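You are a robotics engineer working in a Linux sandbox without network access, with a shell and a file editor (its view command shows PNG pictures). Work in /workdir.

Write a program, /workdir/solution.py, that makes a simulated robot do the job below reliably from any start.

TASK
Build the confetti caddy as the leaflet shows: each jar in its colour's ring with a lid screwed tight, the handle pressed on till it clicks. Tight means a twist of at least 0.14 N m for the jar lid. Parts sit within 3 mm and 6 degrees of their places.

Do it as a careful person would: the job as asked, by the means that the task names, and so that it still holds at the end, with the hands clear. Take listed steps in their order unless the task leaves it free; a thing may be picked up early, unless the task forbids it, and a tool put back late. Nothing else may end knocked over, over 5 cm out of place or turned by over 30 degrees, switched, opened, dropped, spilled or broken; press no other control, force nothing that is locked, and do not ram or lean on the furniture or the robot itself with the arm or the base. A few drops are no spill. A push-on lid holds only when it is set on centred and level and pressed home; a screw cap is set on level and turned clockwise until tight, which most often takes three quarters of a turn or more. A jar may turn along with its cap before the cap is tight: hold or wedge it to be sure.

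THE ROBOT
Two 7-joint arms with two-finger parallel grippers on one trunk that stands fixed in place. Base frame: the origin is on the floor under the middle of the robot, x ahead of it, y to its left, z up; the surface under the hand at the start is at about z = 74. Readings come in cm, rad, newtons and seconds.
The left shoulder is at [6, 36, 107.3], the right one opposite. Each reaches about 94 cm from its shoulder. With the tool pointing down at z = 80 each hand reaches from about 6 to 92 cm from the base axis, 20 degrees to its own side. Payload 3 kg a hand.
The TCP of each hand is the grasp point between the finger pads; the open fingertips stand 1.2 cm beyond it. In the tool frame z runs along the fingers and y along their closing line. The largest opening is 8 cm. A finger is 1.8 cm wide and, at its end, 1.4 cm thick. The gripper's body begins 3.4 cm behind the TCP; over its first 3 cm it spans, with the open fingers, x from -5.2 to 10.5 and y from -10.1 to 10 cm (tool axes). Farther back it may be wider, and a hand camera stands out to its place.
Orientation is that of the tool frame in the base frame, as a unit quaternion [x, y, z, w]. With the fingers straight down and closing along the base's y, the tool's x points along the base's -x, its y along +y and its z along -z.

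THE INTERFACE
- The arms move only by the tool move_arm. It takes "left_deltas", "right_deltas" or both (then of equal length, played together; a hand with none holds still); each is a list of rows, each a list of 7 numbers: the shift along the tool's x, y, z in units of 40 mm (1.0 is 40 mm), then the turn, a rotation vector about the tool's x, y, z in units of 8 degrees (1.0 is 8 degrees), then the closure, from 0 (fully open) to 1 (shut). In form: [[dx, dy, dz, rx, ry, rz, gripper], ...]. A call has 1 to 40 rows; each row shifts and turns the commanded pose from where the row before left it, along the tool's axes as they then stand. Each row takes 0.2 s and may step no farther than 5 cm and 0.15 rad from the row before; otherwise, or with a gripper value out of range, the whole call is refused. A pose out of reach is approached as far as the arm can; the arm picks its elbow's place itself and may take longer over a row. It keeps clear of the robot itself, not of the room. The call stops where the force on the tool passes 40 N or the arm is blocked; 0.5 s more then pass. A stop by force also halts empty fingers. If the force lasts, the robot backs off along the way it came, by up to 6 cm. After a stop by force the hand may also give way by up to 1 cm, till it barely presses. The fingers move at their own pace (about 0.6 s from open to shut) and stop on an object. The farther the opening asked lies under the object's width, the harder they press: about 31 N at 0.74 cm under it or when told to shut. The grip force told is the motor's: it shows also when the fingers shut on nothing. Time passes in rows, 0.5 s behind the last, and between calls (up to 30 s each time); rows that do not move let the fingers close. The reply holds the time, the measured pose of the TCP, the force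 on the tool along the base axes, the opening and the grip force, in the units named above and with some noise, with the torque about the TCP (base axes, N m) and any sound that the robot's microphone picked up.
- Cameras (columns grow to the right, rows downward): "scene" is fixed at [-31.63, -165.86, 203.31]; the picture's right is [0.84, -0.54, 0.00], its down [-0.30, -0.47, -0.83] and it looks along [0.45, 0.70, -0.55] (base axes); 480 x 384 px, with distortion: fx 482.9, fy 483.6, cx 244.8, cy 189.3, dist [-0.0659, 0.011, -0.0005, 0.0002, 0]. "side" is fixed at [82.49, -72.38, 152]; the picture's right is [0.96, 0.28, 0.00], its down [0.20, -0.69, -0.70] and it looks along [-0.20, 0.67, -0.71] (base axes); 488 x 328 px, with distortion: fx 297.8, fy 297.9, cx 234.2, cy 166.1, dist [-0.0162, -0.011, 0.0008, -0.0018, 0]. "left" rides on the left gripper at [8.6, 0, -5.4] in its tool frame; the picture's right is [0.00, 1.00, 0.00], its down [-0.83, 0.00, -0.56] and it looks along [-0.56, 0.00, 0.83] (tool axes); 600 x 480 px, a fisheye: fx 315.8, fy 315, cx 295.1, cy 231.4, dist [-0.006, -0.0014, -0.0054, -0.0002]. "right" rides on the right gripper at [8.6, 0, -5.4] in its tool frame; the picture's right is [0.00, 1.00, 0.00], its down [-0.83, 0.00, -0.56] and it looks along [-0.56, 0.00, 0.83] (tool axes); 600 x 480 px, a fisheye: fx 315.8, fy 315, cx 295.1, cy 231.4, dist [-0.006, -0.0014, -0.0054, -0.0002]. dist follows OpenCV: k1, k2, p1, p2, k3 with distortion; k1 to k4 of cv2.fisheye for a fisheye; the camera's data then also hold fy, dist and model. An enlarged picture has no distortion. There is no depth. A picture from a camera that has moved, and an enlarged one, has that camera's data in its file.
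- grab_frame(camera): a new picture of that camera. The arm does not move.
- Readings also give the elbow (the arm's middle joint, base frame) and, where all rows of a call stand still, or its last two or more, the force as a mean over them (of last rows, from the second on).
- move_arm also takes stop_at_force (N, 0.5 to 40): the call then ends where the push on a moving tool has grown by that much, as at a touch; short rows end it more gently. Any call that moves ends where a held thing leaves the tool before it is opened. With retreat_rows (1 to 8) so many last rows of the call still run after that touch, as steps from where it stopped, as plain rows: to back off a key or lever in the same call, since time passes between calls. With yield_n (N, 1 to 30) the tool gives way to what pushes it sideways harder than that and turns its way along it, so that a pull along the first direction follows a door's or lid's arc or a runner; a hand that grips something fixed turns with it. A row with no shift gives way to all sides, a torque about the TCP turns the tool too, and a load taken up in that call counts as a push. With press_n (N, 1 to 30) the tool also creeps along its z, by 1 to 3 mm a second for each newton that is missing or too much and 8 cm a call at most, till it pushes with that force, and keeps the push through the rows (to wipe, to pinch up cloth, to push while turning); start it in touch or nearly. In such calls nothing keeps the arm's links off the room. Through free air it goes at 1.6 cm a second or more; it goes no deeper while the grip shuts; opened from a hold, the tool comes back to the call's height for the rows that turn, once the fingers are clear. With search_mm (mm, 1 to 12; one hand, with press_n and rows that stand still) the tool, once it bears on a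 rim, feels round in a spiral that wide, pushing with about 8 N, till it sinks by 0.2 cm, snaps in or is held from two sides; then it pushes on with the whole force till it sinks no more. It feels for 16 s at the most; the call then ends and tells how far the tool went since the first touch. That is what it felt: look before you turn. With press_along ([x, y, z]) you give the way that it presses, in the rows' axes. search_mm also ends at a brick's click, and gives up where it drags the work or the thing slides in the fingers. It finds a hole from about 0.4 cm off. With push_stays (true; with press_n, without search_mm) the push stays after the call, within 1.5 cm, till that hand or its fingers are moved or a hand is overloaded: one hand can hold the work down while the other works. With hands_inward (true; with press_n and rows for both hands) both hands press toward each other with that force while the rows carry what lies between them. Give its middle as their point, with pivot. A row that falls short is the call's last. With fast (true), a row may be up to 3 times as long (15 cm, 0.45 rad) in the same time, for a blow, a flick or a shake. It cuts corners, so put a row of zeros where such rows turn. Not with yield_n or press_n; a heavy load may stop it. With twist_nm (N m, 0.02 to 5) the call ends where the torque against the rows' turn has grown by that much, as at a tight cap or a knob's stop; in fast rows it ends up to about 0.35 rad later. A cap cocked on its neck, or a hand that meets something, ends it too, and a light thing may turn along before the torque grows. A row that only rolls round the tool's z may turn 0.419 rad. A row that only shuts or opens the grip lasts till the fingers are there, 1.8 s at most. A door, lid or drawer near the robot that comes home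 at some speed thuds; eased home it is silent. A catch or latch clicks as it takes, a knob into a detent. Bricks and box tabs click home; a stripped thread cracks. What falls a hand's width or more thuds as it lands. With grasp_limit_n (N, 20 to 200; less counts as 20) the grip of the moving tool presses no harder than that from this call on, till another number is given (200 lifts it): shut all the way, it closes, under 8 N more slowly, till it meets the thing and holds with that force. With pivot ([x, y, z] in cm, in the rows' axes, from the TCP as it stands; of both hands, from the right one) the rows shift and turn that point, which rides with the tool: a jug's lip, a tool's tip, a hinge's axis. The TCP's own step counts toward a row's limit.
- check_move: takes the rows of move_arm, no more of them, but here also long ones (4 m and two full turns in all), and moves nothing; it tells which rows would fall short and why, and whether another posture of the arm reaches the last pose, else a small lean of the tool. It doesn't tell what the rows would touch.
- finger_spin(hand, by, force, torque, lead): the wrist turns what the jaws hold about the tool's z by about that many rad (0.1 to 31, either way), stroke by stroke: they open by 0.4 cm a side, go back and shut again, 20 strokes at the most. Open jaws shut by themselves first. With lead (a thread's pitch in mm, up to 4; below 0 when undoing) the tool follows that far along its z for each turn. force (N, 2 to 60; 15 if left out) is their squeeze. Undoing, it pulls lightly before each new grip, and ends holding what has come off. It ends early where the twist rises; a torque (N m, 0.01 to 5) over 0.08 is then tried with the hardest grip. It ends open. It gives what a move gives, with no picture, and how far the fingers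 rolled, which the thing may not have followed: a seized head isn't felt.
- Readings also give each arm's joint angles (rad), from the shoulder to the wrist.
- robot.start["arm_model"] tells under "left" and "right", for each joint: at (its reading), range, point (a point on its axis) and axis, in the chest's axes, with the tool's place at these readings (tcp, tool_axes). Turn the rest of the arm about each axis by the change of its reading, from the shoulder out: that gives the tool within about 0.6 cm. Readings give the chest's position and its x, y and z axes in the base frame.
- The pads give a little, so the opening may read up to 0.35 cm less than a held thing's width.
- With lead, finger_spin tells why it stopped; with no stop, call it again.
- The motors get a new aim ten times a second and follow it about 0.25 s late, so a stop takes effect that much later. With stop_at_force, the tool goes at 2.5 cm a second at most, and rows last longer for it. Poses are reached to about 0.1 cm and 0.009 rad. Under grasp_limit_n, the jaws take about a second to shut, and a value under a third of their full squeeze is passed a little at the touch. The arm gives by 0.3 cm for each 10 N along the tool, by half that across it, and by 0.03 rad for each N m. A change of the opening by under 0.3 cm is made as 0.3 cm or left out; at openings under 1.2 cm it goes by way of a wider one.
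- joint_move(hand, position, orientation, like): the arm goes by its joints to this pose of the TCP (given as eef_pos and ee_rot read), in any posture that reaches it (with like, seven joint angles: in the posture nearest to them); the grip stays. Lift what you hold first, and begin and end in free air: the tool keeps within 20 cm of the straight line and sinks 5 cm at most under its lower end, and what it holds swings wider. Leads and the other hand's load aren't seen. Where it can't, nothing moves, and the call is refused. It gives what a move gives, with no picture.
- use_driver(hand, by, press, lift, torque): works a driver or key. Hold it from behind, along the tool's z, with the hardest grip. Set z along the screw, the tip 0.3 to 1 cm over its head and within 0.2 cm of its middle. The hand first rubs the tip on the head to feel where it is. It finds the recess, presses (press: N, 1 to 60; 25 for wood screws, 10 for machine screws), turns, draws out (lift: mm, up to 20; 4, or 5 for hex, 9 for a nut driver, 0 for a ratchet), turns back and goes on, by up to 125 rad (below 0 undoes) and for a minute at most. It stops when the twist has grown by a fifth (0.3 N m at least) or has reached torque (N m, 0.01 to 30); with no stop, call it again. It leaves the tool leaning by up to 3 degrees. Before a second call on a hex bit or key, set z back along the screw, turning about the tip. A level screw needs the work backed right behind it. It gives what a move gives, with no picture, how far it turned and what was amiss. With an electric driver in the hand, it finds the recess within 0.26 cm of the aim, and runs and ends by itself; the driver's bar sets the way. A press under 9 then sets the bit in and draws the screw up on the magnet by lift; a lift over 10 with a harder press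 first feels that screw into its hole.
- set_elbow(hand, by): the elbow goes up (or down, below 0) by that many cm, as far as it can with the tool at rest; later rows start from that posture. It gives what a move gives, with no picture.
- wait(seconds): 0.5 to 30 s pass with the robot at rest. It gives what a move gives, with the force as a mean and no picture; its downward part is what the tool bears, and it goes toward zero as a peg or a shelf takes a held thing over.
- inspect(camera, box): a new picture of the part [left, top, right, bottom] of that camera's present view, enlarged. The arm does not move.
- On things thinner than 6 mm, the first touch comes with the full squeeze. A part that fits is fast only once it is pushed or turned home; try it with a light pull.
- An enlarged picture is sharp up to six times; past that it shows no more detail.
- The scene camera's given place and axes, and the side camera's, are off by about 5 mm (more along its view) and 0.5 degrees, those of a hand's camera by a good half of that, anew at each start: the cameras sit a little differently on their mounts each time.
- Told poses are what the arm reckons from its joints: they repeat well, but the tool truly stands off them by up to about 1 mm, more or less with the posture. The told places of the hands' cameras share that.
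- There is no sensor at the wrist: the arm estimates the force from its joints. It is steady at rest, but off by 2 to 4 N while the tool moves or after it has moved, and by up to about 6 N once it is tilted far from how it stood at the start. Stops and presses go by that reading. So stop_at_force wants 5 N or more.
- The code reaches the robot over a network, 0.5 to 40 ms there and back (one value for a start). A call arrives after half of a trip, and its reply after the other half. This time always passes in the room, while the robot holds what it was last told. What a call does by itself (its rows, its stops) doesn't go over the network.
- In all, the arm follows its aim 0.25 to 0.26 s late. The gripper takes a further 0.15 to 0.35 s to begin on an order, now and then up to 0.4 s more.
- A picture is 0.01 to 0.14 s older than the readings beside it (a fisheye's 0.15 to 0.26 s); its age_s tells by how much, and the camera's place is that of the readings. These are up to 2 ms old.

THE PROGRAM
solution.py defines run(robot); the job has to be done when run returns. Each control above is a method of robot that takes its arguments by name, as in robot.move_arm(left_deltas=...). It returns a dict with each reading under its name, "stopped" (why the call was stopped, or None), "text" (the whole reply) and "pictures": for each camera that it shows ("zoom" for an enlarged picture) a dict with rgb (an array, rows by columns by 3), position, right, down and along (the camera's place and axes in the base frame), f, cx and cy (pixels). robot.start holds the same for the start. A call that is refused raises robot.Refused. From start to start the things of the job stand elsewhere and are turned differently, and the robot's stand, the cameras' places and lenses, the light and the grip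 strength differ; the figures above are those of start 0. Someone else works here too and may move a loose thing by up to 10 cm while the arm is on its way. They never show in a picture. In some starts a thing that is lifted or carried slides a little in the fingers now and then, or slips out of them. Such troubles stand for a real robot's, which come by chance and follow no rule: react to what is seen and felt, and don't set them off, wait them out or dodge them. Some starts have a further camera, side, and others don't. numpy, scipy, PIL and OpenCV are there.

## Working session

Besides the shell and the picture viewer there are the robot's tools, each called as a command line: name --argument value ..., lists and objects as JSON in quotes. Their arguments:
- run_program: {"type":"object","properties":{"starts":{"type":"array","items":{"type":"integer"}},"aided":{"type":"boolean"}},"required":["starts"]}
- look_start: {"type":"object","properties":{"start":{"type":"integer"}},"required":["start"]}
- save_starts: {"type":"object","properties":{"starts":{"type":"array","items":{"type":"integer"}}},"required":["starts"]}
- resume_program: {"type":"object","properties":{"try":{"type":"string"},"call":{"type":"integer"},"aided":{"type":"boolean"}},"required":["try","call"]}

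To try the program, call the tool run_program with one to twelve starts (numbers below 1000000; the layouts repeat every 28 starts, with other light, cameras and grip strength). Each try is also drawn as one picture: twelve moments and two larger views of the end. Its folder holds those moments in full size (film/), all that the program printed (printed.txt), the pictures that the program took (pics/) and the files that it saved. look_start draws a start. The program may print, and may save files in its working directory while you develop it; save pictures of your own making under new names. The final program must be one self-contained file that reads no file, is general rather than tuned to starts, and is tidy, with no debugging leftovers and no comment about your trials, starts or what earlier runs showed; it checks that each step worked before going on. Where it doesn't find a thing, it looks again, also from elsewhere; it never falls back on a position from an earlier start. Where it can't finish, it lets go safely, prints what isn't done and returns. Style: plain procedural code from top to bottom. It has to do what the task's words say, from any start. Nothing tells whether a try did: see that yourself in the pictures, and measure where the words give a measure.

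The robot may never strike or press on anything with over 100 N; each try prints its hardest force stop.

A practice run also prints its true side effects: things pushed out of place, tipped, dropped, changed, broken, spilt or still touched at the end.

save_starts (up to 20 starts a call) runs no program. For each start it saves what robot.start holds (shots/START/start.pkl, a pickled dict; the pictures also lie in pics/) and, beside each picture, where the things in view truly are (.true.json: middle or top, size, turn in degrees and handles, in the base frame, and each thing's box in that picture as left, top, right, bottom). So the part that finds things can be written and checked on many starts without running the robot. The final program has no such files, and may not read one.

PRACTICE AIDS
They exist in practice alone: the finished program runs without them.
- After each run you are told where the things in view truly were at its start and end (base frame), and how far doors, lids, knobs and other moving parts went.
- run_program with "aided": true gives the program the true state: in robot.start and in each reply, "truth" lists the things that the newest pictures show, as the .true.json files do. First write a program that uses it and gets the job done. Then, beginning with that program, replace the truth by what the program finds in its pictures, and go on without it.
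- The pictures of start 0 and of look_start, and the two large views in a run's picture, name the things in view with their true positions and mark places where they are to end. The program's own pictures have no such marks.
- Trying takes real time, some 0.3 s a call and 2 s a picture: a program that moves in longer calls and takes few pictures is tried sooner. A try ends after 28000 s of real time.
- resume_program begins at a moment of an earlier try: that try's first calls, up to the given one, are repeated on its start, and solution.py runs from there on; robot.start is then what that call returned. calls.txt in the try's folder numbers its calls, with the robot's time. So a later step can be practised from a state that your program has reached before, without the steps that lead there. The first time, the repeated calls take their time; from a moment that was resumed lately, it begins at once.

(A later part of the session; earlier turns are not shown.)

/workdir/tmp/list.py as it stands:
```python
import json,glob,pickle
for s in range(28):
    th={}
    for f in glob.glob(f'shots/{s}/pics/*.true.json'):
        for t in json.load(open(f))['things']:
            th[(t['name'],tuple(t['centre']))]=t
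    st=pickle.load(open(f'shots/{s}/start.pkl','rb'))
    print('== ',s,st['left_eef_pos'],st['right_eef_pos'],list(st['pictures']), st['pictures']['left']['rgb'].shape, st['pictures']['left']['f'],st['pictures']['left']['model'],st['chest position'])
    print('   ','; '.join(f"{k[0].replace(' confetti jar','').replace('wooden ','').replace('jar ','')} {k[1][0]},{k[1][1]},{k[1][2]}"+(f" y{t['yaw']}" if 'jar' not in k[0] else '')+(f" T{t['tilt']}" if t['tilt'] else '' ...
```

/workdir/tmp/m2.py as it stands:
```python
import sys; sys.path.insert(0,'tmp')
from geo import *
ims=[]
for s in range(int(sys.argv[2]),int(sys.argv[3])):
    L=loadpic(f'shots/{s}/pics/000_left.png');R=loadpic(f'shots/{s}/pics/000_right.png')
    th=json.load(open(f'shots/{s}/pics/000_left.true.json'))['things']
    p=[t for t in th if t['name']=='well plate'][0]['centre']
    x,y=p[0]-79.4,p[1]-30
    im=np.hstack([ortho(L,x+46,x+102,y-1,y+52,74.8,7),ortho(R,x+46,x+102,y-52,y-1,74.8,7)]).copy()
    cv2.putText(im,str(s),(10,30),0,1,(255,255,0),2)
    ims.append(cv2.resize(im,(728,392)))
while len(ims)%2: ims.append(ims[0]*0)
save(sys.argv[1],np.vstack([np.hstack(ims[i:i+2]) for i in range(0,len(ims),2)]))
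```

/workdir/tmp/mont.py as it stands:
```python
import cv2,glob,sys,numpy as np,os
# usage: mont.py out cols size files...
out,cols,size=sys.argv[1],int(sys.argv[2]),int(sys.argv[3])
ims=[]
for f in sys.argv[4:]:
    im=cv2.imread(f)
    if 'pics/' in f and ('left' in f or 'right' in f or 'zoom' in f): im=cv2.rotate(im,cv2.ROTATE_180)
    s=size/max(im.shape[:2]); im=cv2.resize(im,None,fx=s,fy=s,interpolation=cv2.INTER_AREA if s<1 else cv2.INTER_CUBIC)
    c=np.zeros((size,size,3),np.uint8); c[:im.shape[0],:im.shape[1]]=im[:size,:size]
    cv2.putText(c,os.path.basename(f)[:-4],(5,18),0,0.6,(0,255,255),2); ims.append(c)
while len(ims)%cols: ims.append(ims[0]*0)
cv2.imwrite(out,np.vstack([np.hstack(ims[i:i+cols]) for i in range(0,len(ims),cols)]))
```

```bash
cd /workdir; python3 tmp/list.py; python3 tmp/m2.py tmp/o1.png 0 8
```

```text
==  0 [51.92, 34.31, 107.89] [63.5, -23.46, 105.64] ['scene', 'right', 'left', 'side'] (480, 600, 3) 315.8 fisheye [0.0, -0.0, 107.3]
    blue 73.7,-22.8,79.2; confetti scoop 58.6,32.5,80.0 y-90.0; gold 64.4,-23.0,79.2; green 74.0,-31.9,79.2; lid 52.0,-22.9,74.7; lid 58.6,-36.9,75.5; lid 60.4,-29.8,75.5; picker pen 58.6,38.5,80.4 y-90.0; pink 74.0,-40.2,79.2; silver 81.9,-34.4,79.2; well plate 79.4,30.0,77.4 y-90.0; white 85.3,-27.4,79.2; pillar 55.7,28.5,77.2 y-165.0; pillar 65.9,33.6,77.5 y-90.0; pillar 65.9,38.8,77.5 y-90.0; pillar 70.0,27.2,77.2 y-11.0
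==  1 [56.57, 30.67, 106.35] [57.37, -24.68, 102.66] ['scene', 'right', 'left', 'side'] (480, 600, 3) 315.8 fisheye [0.01, 0.01, 107.31]
    blue 87.7,-21.8,77.2 T69; confetti scoop 53.6,27.5,80.0 y-90.0; gold 52.9,-24.3,79.2; green 68.1,-36.1,79.2; lid 47.9,-36.7,75.2 T19; lid 53.6,-41.9,75.5; lid 53.6,-33.7,75.5; picker pen 53.6,33.5,80.4 y-90.0; pink 69.8,-30.8,79.2; silver 75.5,-25.9,79.2; well plate 74.4,25.0,77.4 y-90.0; white 77.6,-33.7,79.2; pillar 59.9,8.2,77.2 y-56.0; pillar 60.9,23.4,77.5 y-90.0; pillar 60.9,28.6,77.5 y-90.0; pillar 60.9,33.8,77.5 y-90.0
==  2 [61.02, 28.51, 107.97] [49.09, -15.25, 101.49] ['scene', 'right', 'left', 'side'] (480, 600, 3) 315.8 fisheye [0.0, -0.01, 107.3]
    blue 81.4,-18.2,79.2; confetti scoop 63.6,32.5,80.0 y-90.0; gold 66.8,-14.2,79.2; green 78.5,-25.4,79.2; lid 58.0,-38.3,75.2 T20; lid 63.6,-36.9,75.5; lid 63.6,-28.7,75.5; picker pen 63.6,38.5,80.4 y-90.0; pink 82.1,-39.0,79.2; silver 86.8,-25.8,79.2; well plate 84.4,30.0,77.4 y-90.0; white 56.8,-21.9,78.4; pillar 64.5,16.0,77.2 y31.0; pillar 66.1,26.4,75.6 y-81.0 T90; pillar 70.9,33.6,77.5 y-90.0; pillar 70.9,38.8,77.5 y-90.0
==  3 [50.95, 43.46, 102.41] [52.3, -1.28, 99.46] ['scene', 'right', 'left', 'side'] (480, 600, 3) 315.8 fisheye [-0.0, -0.0, 107.31]
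    blue 81.6,-4.9,77.9 T54; confetti scoop 48.6,42.5,80.0 y-90.0; gold 69.3,-5.7,79.2; green 57.1,-31.3,79.2; lid 44.5,-7.7,75.5; lid 48.6,-18.7,75.5; lid 49.2,-25.0,75.5; picker pen 48.6,48.5,80.4 y-90.0; pink 63.4,-21.2,79.2; silver 72.6,-26.9,79.2; well plate 69.4,40.0,77.4 y-90.0; white 72.6,-18.7,79.2; pillar 46.7,26.8,77.2 y70.0; pillar 52.3,40.0,77.2 y-171.0; pillar 55.9,38.4,77.5 y-90.0; pillar 59.4,38.7,77.2 y-18.0
==  4 [52.24, 21.25, 105.97] [61.72, -17.44, 109.91] ['scene', 'right', 'left', 'side'] (480, 600, 3) 315.8 fisheye [0.0, -0.0, 107.3]
    blue 88.5,-34.5,79.2; confetti scoop 63.6,27.5,80.0 y-90.0; gold 87.6,-27.8,79.2; green 79.4,-33.7,79.2; lid 60.5,-23.4,75.5; lid 64.4,-36.7,75.5; lid 67.9,-44.9,75.5; picker pen 63.6,33.5,80.4 y-90.0; pink 79.9,-39.3,79.2; silver 87.6,-41.9,79.2; well plate 84.4,25.0,77.4 y-90.0; white 56.9,-38.1,78.4; pillar 59.3,12.7,77.2 y155.0; pillar 70.9,23.4,77.5 y-90.0; pillar 70.9,28.6,77.5 y-90.0; pillar 70.9,33.8,77.5 y-90.0
==  5 [60.36, 32.55, 109.7] [62.87, -18.24, 106.46] ['scene', 'right', 'left', 'side'] (480, 600, 3) 315.8 fisheye [-0.01, 0.0, 107.31]
    blue 88.9,-8.5,79.2; confetti scoop 63.6,37.5,80.0 y-90.0; gold 83.6,-15.4,79.2; green 79.4,-25.7,79.2; lid 63.6,-31.9,75.5; lid 63.6,-23.7,75.5; lid 66.0,-8.7,75.5; picker pen 63.6,43.5,80.4 y-90.0; pink 77.1,-35.3,79.2; silver 87.5,-33.2,79.2; well plate 84.4,35.0,77.4 y-90.0; white 88.9,-21.9,79.2; pillar 61.8,-0.6,77.2 y16.0; pillar 67.8,33.4,77.2 y65.0; pillar 70.9,38.6,77.5 y-90.0; pillar 75.3,32.2,77.2 y20.0
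==  6 [50.62, 26.29, 107.56] [58.34, -18.34, 107.72] ['scene', 'right', 'left', 'side'] (480, 600, 3) 315.8 fisheye [0.01, -0.0, 107.3]
    blue 69.7,-17.2,79.2; confetti scoop 53.6,32.5,80.0 y-90.0; gold 80.8,-14.3,79.2; green 73.9,-27.0,79.2; lid 55.0,-18.9,75.5; lid 58.2,-34.8,75.5; lid 73.0,-38.4,75.5; picker pen 53.6,38.5,80.4 y-90.0; pink 66.4,-35.0,79.2; silver 63.6,-16.6,79.2; well plate 74.4,30.0,77.4 y-90.0; white 79.7,-25.8,79.2; pillar 50.0,23.9,77.2 y128.0; pillar 57.4,29.4,77.2 y172.0; pillar 60.9,33.6,77.5 y-90.0; pillar 63.3,28.3,77.2 y-157.0
==  7 [51.98, 33.32, 102.74] [40.73, -4.95, 105.61] ['scene', 'right', 'left', 'side'] (480, 600, 3) 315.8 fisheye [0.0, -0.01, 107.29]
    blue 81.3,-10.7,79.2; confetti scoop 53.6,37.5,80.0 y-90.0; gold 73.5,-13.1,79.2; green 66.4,-25.0,79.2; lid 47.2,-13.3,74.7; lid 53.6,-31.9,75.5; lid 54.5,-26.7,75.5; picker pen 53.6,43.5,80.4 y-90.0; pink 70.4,-34.9,79.2; silver 77.1,-32.8,79.2; well plate 74.4,35.0,77.4 y-90.0; white 61.3,-11.9,79.2; pillar 60.9,33.4,77.5 y-90.0; pillar 60.9,38.6,77.5 y-90.0; pillar 60.9,43.8,77.5 y-90.0; pillar 81.0,19.1,77.2 y134.0
==  8 [57.27, 29.44, 103.65] [64.94, -19.24, 101.83] ['scene', 'right', 'left', 'side'] (480, 600, 3) 315.8 fisheye [-0.01, 0.0, 107.29]
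    blue 82.6,-28.1,79.2; confetti scoop 58.6,27.5,80.0 y-90.0; gold 56.6,-27.8,79.2; green 72.4,-34.5,79.2; lid 59.3,-37.5,75.5; lid 65.7,-36.6,75.5; lid 79.9,-22.3,75.5; picker pen 58.6,33.5,80.4 y-90.0; pink 78.3,-44.0,79.2; silver 55.0,-45.2,79.2; well plate 79.4,25.0,77.4 y-90.0; white 57.9,-19.6,79.2; pillar 65.9,28.6,77.5 y-90.0; pillar 65.9,33.8,77.5 y-90.0; pillar 68.5,23.8,77.2 y-108.0; pillar 69.2,10.2,77.2 y86.0
==  9 [49.22, 32.56, 100.1] [49.65, -17.41, 107.69] ['scene', 'right', 'left', 'side'] (480, 600, 3) 315.8 fisheye [0.01, -0.0, 107.3]
    blue 62.3,-13.7,79.2; confetti scoop 58.6,32.5,80.0 y-90.0; gold 77.0,-15.8,79.2; green 76.5,-26.1,79.2; lid 53.0,-30.3,75.2 T20; lid 58.8,-38.9,75.5; lid 59.3,-24.7,75.5; picker pen 58.6,38.5,80.4 y-90.0; pink 74.3,-33.2,79.2; silver 85.0,-39.3,79.2; well plate 79.4,30.0,77.4 y-90.0; white 82.6,-28.7,79.2; pillar 62.4,23.0,77.2 y163.0; pillar 65.9,28.4,77.5 y-90.0; pillar 65.9,38.8,77.5 y-90.0; pillar 70.4,27.3,77.2 y136.0
==  10 [51.43, 30.23, 100.58] [50.43, -13.83, 106.18] ['scene', 'right', 'left', 'side'] (480, 600, 3) 315.8 fisheye [-0.01, -0.01, 107.3]
    blue 76.2,-21.4,76.5 T81; confetti scoop 43.6,32.5,80.0 y-90.0; gold 46.8,-17.8,79.2; green 66.1,-31.3,79.2; lid 38.2,-22.0,75.3 T21; lid 43.6,-36.9,75.5; lid 53.7,-38.9,75.5; picker pen 43.6,38.5,80.4 y-90.0; pink 55.1,-30.7,79.2; silver 67.6,-36.9,79.2; well plate 64.4,30.0,77.4 y-90.0; white 66.1,-23.2,79.2; pillar 41.1,45.7,76.4 y-79.0; pillar 48.2,27.0,77.2 y-132.0; pillar 50.9,38.8,77.5 y-90.0; pillar 54.7,27.5,77.2 y-113.0
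==  11 [56.6, 21.28, 103.67] [55.76, -27.64, 101.66] ['scene', 'right', 'left', 'side'] (480, 600, 3) 315.8 fisheye [-0.01, 0.01, 107.31]
    blue 70.6,-20.9,79.2; confetti scoop 48.6,27.5,80.0 y-90.0; gold 62.7,-25.2,79.2; green 66.5,-34.8,79.2; lid 48.6,-33.7,75.5; lid 50.7,-41.2,75.5; lid 50.9,-25.5,75.5; picker pen 48.6,33.5,80.4 y-90.0; pink 63.0,-46.4,79.2; silver 41.8,-36.3,78.4; well plate 69.4,25.0,77.4 y-90.0; white 74.3,-34.3,79.2; pillar 48.1,-6.6,77.2 y81.0; pillar 52.1,25.8,76.2 y-97.0 T62; pillar 55.9,33.8,77.5 y-90.0; pillar 59.1,25.4,77.2 y-119.0
==  12 [48.52, 21.21, 99.0] [60.89, -20.21, 102.07] ['scene', 'right', 'left', 'side'] (480, 600, 3) 315.8 fisheye [0.01, -0.02, 107.31]
    blue 77.3,-21.4,79.2; confetti scoop 53.6,27.5,80.0 y-90.0; gold 54.6,-20.0,79.2; green 69.3,-31.8,79.2; lid 47.8,-36.7,75.2 T18; lid 54.3,-40.0,75.5; lid 62.0,-34.8,75.5; picker pen 53.6,33.5,80.4 y-90.0; pink 68.4,-41.9,79.2; silver 77.6,-41.9,79.2; well plate 74.4,25.0,77.4 y-90.0; white 79.3,-33.1,79.2; pillar 58.5,22.3,77.2 y108.0; pillar 60.9,28.6,77.5 y-90.0; pillar 60.9,33.8,77.5 y-90.0; pillar 84.8,-6.4,74.8 y-82.0 T90
==  13 [43.45, 41.12, 107.41] [69.01, -11.16, 109.1] ['scene', 'right', 'left', 'side'] (480, 600, 3) 315.8 fisheye [0.0, -0.0, 107.3]
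    blue 75.8,-5.1,79.2; confetti scoop 48.6,42.5,80.0 y-90.0; gold 74.3,-12.1,79.2; green 67.1,-18.7,79.2; lid 46.9,-8.3,75.5; lid 48.6,-18.7,75.5; lid 61.3,-19.8,75.5; picker pen 48.6,48.5,80.4 y-90.0; pink 64.4,-26.9,79.2; silver 72.6,-26.9,79.2; well plate 69.4,40.0,77.4 y-90.0; white 53.9,-12.8,79.2; pillar 46.6,18.7,77.2 y-58.0; pillar 55.9,38.4,77.5 y-90.0; pillar 55.9,43.6,77.5 y-90.0; pillar 55.9,48.8,77.5 y-90.0
==  14 [51.52, 24.82, 106.92] [59.21, -15.58, 103.98] ['scene', 'right', 'left', 'side'] (480, 600, 3) 315.8 fisheye [0.01, 0.01, 107.31]
    blue 72.6,-25.5,79.2; confetti scoop 48.6,27.5,80.0 y-90.0; gold 64.5,-22.9,79.2; green 62.1,-35.5,79.2; lid 45.7,-24.4,75.5; lid 48.6,-44.7,75.5; lid 50.8,-31.7,75.5; picker pen 48.6,33.5,80.4 y-90.0; pink 64.4,-41.9,79.2; silver 72.6,-41.9,79.2; well plate 69.4,25.0,77.4 y-90.0; white 72.6,-33.7,79.2; pillar 55.9,28.6,77.5 y-90.0; pillar 55.9,33.8,77.5 y-90.0; pillar 59.6,25.5,77.2 y68.0; pillar 74.2,1.2,77.2 y91.0
==  15 [42.92, 32.39, 107.16] [67.91, -16.27, 99.54] ['scene', 'right', 'left', 'side'] (480, 600, 3) 315.8 fisheye [0.0, -0.01, 107.29]
    blue 57.1,-9.5,79.2; confetti scoop 53.6,37.5,80.0 y-90.0; gold 81.0,-13.0,79.2; green 67.0,-21.2,79.2; lid 48.2,-23.5,75.3 T22; lid 53.6,-31.9,75.5; lid 54.7,-22.8,75.5; picker pen 53.6,43.5,80.4 y-90.0; pink 69.0,-28.1,79.2; silver 77.6,-31.9,79.2; well plate 74.4,35.0,77.4 y-90.0; white 73.1,-13.2,79.2; pillar 57.3,32.4,77.2 y65.0; pillar 60.9,38.6,77.5 y-90.0; pillar 60.9,43.8,77.5 y-90.0; pillar 81.0,19.2,77.2 y-148.0
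==  16 [63.72, 20.79, 109.69] [55.28, -22.54, 100.72] ['scene', 'right', 'left', 'side'] (480, 600, 3) 315.8 fisheye [-0.02, -0.01, 107.3]
    blue 75.7,-24.8,79.2; confetti scoop 48.6,22.5,80.0 y-90.0; gold 68.9,-26.0,79.2; green 61.5,-41.0,79.2; lid 40.4,-24.3,74.7; lid 48.6,-38.7,75.5; lid 50.7,-48.3,75.5; picker pen 48.6,28.5,80.4 y-90.0; pink 65.3,-48.5,79.2; silver 46.5,-32.0,79.2; well plate 69.4,20.0,77.4 y-90.0; white 71.6,-46.6,79.2; pillar 50.3,13.8,77.2 y176.0; pillar 52.8,18.8,77.2 y110.0; pillar 55.9,28.8,77.5 y-90.0; pillar 60.3,17.6,77.2 y75.0
==  17 [53.61, 23.37, 102.38] [57.0, -12.82, 106.13] ['scene', 'right', 'left', 'side'] (480, 600, 3) 315.8 fisheye [0.01, -0.01, 107.29]
    blue 51.6,-26.1,78.4; confetti scoop 58.6,32.5,80.0 y-90.0; gold 79.9,-17.7,79.2; green 74.4,-28.7,79.2; lid 58.6,-36.9,75.5; lid 58.6,-28.7,75.5; lid 65.5,-16.0,75.5; picker pen 58.6,38.5,80.4 y-90.0; pink 75.1,-34.7,79.2; silver 83.9,-39.3,79.2; well plate 79.4,30.0,77.4 y-90.0; white 85.4,-30.6,79.2; pillar 55.6,28.4,77.2 y106.0; pillar 62.3,27.2,77.2 y82.0; pillar 65.9,28.4,77.5 y-90.0; pillar 65.9,38.8,77.5 y-90.0
==  18 [52.82, 31.63, 102.69] [60.39, -17.3, 105.71] ['scene', 'right', 'left', 'side'] (480, 600, 3) 315.8 fisheye [0.01, -0.01, 107.29]
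    blue 53.4,-17.7,79.2; confetti scoop 53.6,32.5,80.0 y-90.0; gold 69.4,-20.5,79.2; green 70.8,-26.2,79.2; lid 47.0,-30.7,74.7; lid 55.1,-36.9,75.5; lid 61.7,-34.3,75.5; picker pen 53.6,38.5,80.4 y-90.0; pink 70.1,-40.8,79.2; silver 78.3,-38.5,79.2; well plate 74.4,30.0,77.4 y-90.0; white 59.8,-17.3,79.2; pillar 47.8,27.8,76.4 y-111.0; pillar 60.9,28.4,77.5 y-90.0; pillar 60.9,33.6,77.5 y-90.0; pillar 65.0,26.8,77.2 y177.0
==  19 [54.09, 33.36, 100.59] [62.01, -22.63, 105.63] ['scene', 'right', 'left', 'side'] (480, 600, 3) 315.8 fisheye [-0.01, -0.0, 107.29]
    blue 84.4,-21.6,79.2; confetti scoop 58.6,32.5,80.0 y-90.0; gold 75.1,-22.1,79.2; green 72.9,-28.8,79.2; lid 53.0,-38.7,75.2 T20; lid 58.6,-28.7,75.5; lid 59.5,-34.8,75.5; picker pen 58.6,38.5,80.4 y-90.0; pink 74.1,-39.5,79.2; silver 83.6,-13.9,79.2; well plate 79.4,30.0,77.4 y-90.0; white 83.8,-34.9,79.2; pillar 57.4,-5.1,77.2 y51.0; pillar 62.3,30.2,77.2 y-134.0; pillar 65.9,33.6,77.5 y-90.0; pillar 65.9,38.8,77.5 y-90.0
==  20 [42.29, 33.96, 106.34] [42.68, -56.47, 108.68] ['scene', 'right', 'left', 'side'] (480, 600, 3) 315.8 fisheye [-0.01, -0.01, 107.3]
    blue 70.9,-7.4,79.2; confetti scoop 63.6,42.5,80.0 y-90.0; gold 90.3,-4.2,79.2; green 80.8,-21.4,79.2; lid 63.6,-18.7,75.5; lid 66.0,-30.6,75.5; lid 78.5,-8.1,75.5; picker pen 63.6,48.5,80.4 y-90.0; pink 81.6,-31.5,79.2; silver 90.4,-24.7,79.2; well plate 84.4,40.0,77.4 y-90.0; white 89.6,-12.9,79.2; pillar 57.8,46.7,76.4 y-62.0; pillar 70.9,43.6,77.5 y-90.0; pillar 70.9,48.8,77.5 y-90.0; pillar 75.8,36.9,77.2 y168.0
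==  21 [50.84, 38.94, 102.07] [48.34, -4.34, 102.27] ['scene', 'right', 'left', 'side'] (480, 600, 3) 315.8 fisheye [-0.01, 0.01, 107.29]
    blue 74.8,-4.5,79.2; confetti scoop 48.6,42.5,80.0 y-90.0; gold 46.6,-13.3,79.2; green 64.1,-15.9,79.2; lid 43.0,-6.9,75.2 T20; lid 48.6,-18.7,75.5; lid 50.5,-30.9,75.5; picker pen 48.6,48.5,80.4 y-90.0; pink 64.0,-31.2,79.2; silver 71.5,-24.5,79.2; well plate 69.4,40.0,77.4 y-90.0; white 70.9,-12.3,79.2; pillar 47.0,35.2,77.2 y-149.0; pillar 52.0,37.7,77.2 y-1.0; pillar 55.9,38.4,77.5 y-90.0; pillar 60.4,39.3,77.2 y19.0
==  22 [54.21, 38.2, 109.31] [64.35, -24.02, 104.73] ['scene', 'right', 'left', 'side'] (480, 600, 3) 315.8 fisheye [-0.02, 0.0, 107.3]
    blue 76.3,-17.3,79.2; confetti scoop 48.6,32.5,80.0 y-90.0; gold 65.4,-17.2,79.2; green 66.8,-25.0,79.2; lid 42.1,-14.3,74.7; lid 48.6,-36.9,75.5; lid 51.8,-30.7,75.5; picker pen 48.6,38.5,80.4 y-90.0; pink 64.4,-36.9,79.2; silver 72.6,-36.9,79.2; well plate 69.4,30.0,77.4 y-90.0; white 74.2,-28.2,79.2; pillar 41.4,42.2,74.8 y77.0 T90; pillar 51.4,28.7,77.2 y117.0; pillar 55.9,28.4,77.5 y-90.0; pillar 55.9,33.6,77.5 y-90.0
==  23 [61.23, 29.3, 108.82] [47.13, -23.48, 102.19] ['scene', 'right', 'left', 'side'] (480, 600, 3) 315.8 fisheye [0.01, -0.02, 107.3]
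    blue 40.3,-27.1,79.2; confetti scoop 43.6,22.5,80.0 y-90.0; gold 59.4,-30.5,79.2; green 57.4,-36.7,79.2; lid 43.6,-46.9,75.5; lid 43.6,-38.7,75.5; lid 50.3,-26.1,75.5; picker pen 43.6,28.5,80.4 y-90.0; pink 63.7,-43.5,79.2; silver 68.5,-50.5,79.2; well plate 64.4,20.0,77.4 y-90.0; white 69.4,-40.8,79.2; pillar 39.1,31.5,77.2 y-88.0; pillar 50.9,18.4,77.5 y-90.0; pillar 50.9,23.6,77.5 y-90.0; pillar 50.9,28.8,77.5 y-90.0
==  24 [42.96, 34.71, 105.99] [61.19, -13.57, 105.05] ['scene', 'right', 'left', 'side'] (480, 600, 3) 315.8 fisheye [0.01, 0.0, 107.29]
    blue 81.2,-15.1,76.3 T83; confetti scoop 48.6,37.5,80.0 y-90.0; gold 68.1,-15.5,79.2; green 65.9,-25.5,79.2; lid 41.8,-25.9,74.7; lid 49.2,-34.6,75.5; lid 50.2,-24.6,75.5; picker pen 48.6,43.5,80.4 y-90.0; pink 67.0,-31.5,79.2; silver 72.6,-31.9,79.2; well plate 69.4,35.0,77.4 y-90.0; white 72.6,-23.7,79.2; pillar 51.1,33.2,75.6 y-95.0 T90; pillar 52.6,27.6,77.2 y-162.0; pillar 55.9,43.8,77.5 y-90.0; pillar 59.1,34.2,77.2 y-150.0
==  25 [54.93, 34.27, 100.39] [63.03, -12.74, 105.03] ['scene', 'right', 'left', 'side'] (480, 600, 3) 315.8 fisheye [0.0, -0.0, 107.29]
    blue 74.6,-19.5,79.2; confetti scoop 48.6,32.5,80.0 y-90.0; gold 58.8,-21.9,79.2; green 64.4,-28.7,79.2; lid 42.8,-40.4,75.2 T18; lid 48.6,-36.9,75.5; lid 48.6,-28.7,75.5; picker pen 48.6,38.5,80.4 y-90.0; pink 65.9,-40.9,79.2; silver 72.4,-38.6,79.2; well plate 69.4,30.0,77.4 y-90.0; white 72.2,-30.4,79.2; pillar 52.9,27.2,77.2 y-89.0; pillar 55.9,38.8,77.5 y-90.0; pillar 59.4,22.2,77.2 y116.0; pillar 60.8,30.6,75.6 y-91.0 T90
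==  26 [51.2, 35.66, 99.73] [64.42, -2.16, 108.73] ['scene', 'right', 'left', 'side'] (480, 600, 3) 315.8 fisheye [0.0, 0.0, 107.31]
    blue 79.7,-4.7,79.2; confetti scoop 53.6,42.5,80.0 y-90.0; gold 52.9,-14.6,79.2; green 68.7,-16.5,79.2; lid 46.9,-10.1,74.7; lid 54.7,-23.3,75.5; lid 61.3,-14.5,75.5; picker pen 53.6,48.5,80.4 y-90.0; pink 68.0,-29.9,79.2; silver 77.6,-26.9,79.2; well plate 74.4,40.0,77.4 y-90.0; white 77.6,-18.7,79.2; pillar 48.0,16.9,76.4 y-31.0; pillar 56.2,38.3,75.6 y89.0 T90; pillar 60.9,48.8,77.5 y-90.0; pillar 65.2,40.6,77.2 y-37.0
==  27 [55.27, 34.62, 105.69] [62.45, -14.01, 109.65] ['scene', 'right', 'left', 'side'] (480, 600, 3) 315.8 fisheye [0.0, 0.0, 107.28]
    blue 52.0,-29.4,78.4; confetti scoop 58.6,37.5,80.0 y-90.0; gold 66.1,-14.9,79.2; green 72.1,-28.8,79.2; lid 54.3,-11.6,75.5; lid 58.6,-31.9,75.5; lid 58.6,-23.7,75.5; picker pen 58.6,43.5,80.4 y-90.0; pink 75.2,-35.2,79.2; silver 59.2,-17.9,79.2; well plate 79.4,35.0,77.4 y-90.0; white 84.8,-17.8,79.2; pillar 52.8,16.3,76.4 y-78.0; pillar 60.8,34.5,75.6 y-90.0 T90; pillar 65.9,43.8,77.5 y-90.0; pillar 70.8,35.0,77.2 y180.0
```

View /workdir/tmp/o1.png

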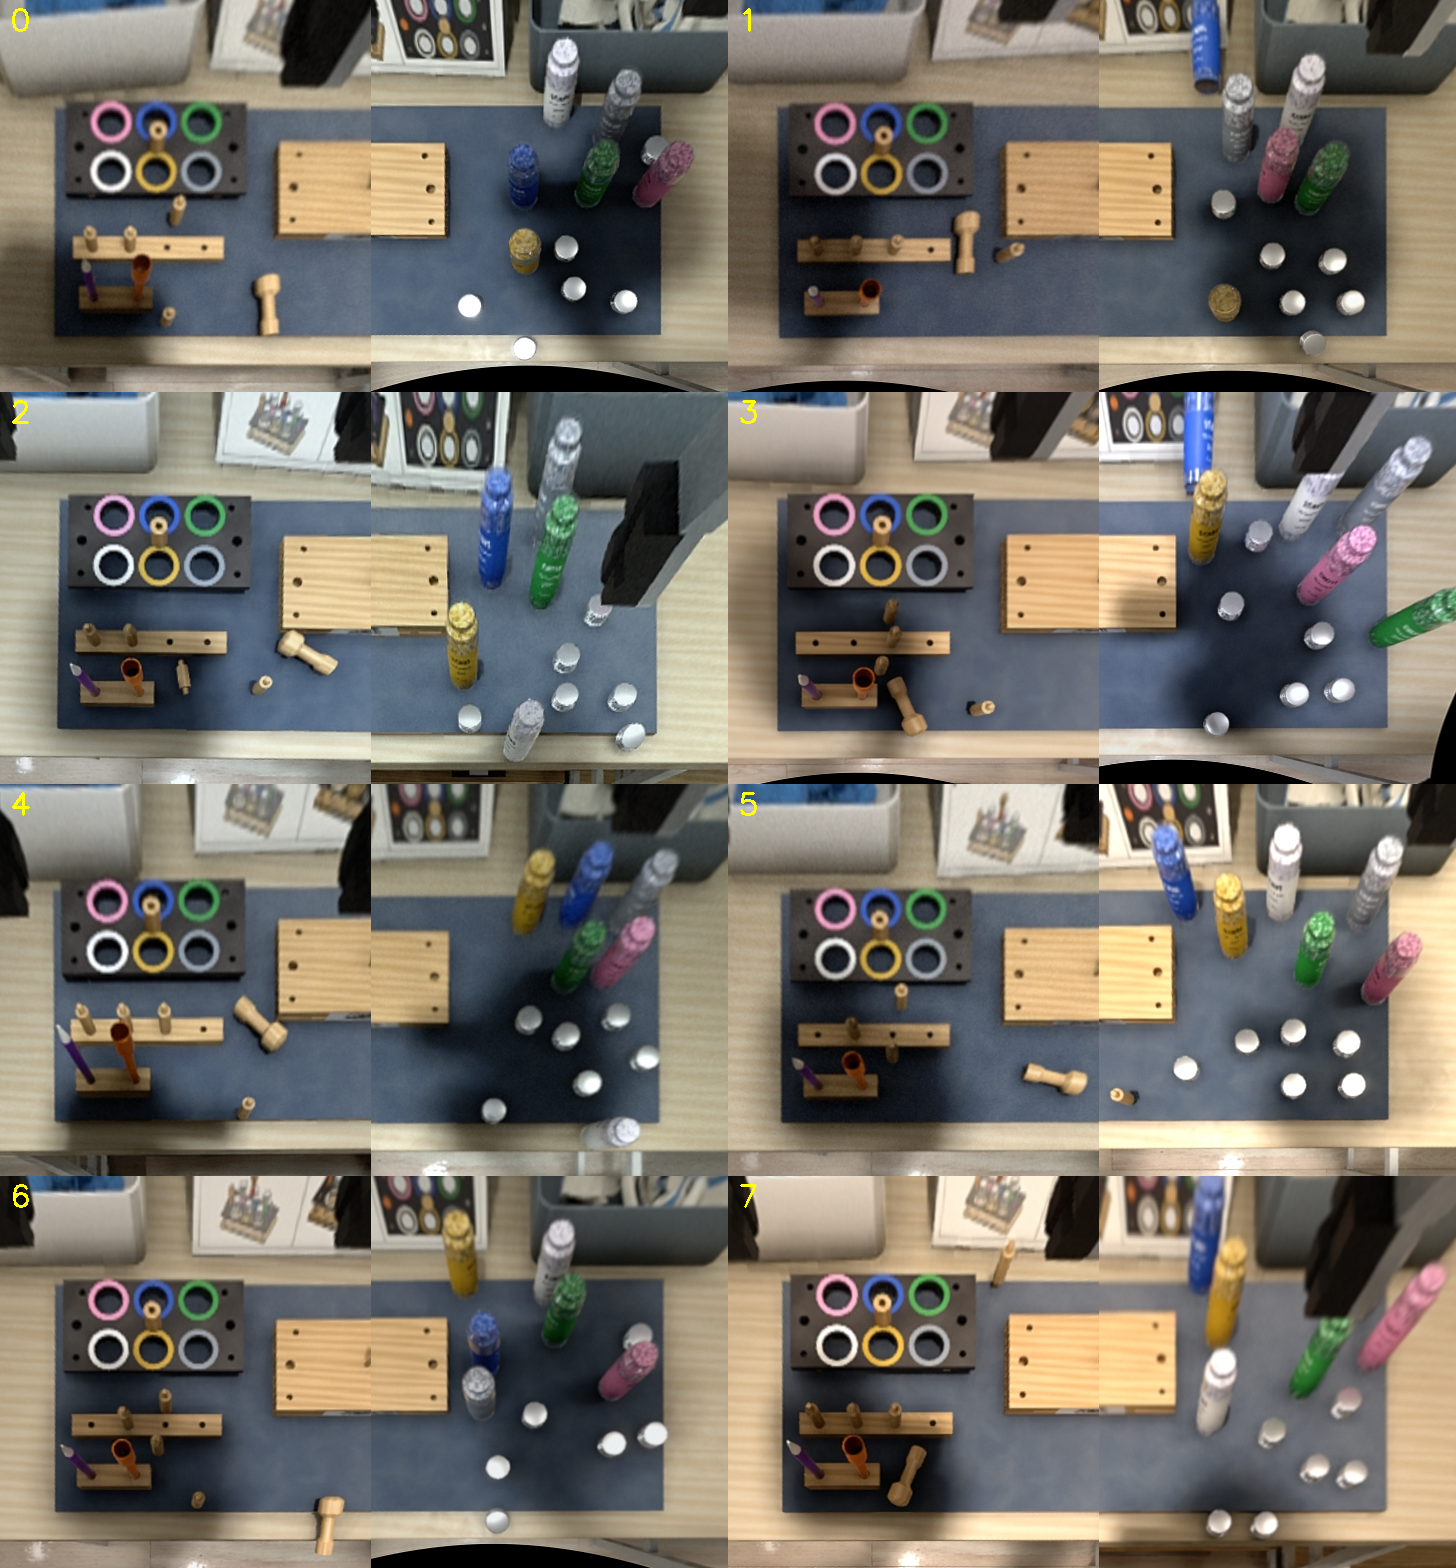

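View /workdir/start0/pics/000_side.png

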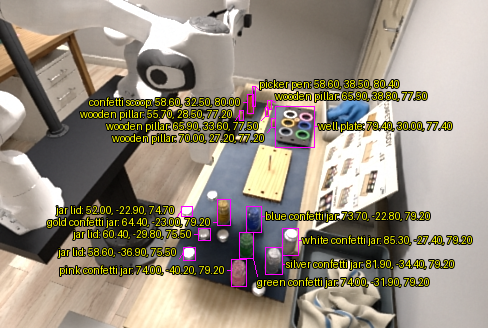

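```bash
cd /workdir; python3 tmp/m2.py tmp/o2.png 8 18; python3 tmp/m2.py tmp/o3.png 18 28; ls runs/006_start0/pics | grep png | tr '\n' ' '; python3 tmp/mont.py tmp/m.png 4 380 runs/006_start0/pics/0{03,04,05,12,13,29,30,31,32,33,34,35}_zoom.png
```

```text
000_left.png 000_right.png 000_scene.png 000_side.png 002_left.png 003_zoom.png 004_zoom.png 005_zoom.png 006_zoom.png 007_zoom.png 010_left.png 011_zoom.png 012_zoom.png 013_zoom.png 014_zoom.png 015_zoom.png 017_left.png 018_zoom.png 019_zoom.png 023_right.png 024_zoom.png 025_zoom.png 026_zoom.png 028_right.png 029_zoom.png 030_zoom.png 031_zoom.png 032_zoom.png 033_zoom.png 036_right.png 037_zoom.png 038_zoom.png 039_zoom.png 040_zoom.png [ WARN:0@0.177] global loadsave.cpp:275 findDecoder imread_('runs/006_start0/pics/034_zoom.png'): can't open/read file: check file path/integrity
Traceback (most recent call last):
  File "/workdir/tmp/mont.py", line 8, in <module>
    s=size/max(im.shape[:2]); im=cv2.resize(im,None,fx=s,fy=s,interpolation=cv2.INTER_AREA if s<1 else cv2.INTER_CUBIC)
               ^^^^^^^^
AttributeError: 'NoneType' object has no attribute 'shape'
```

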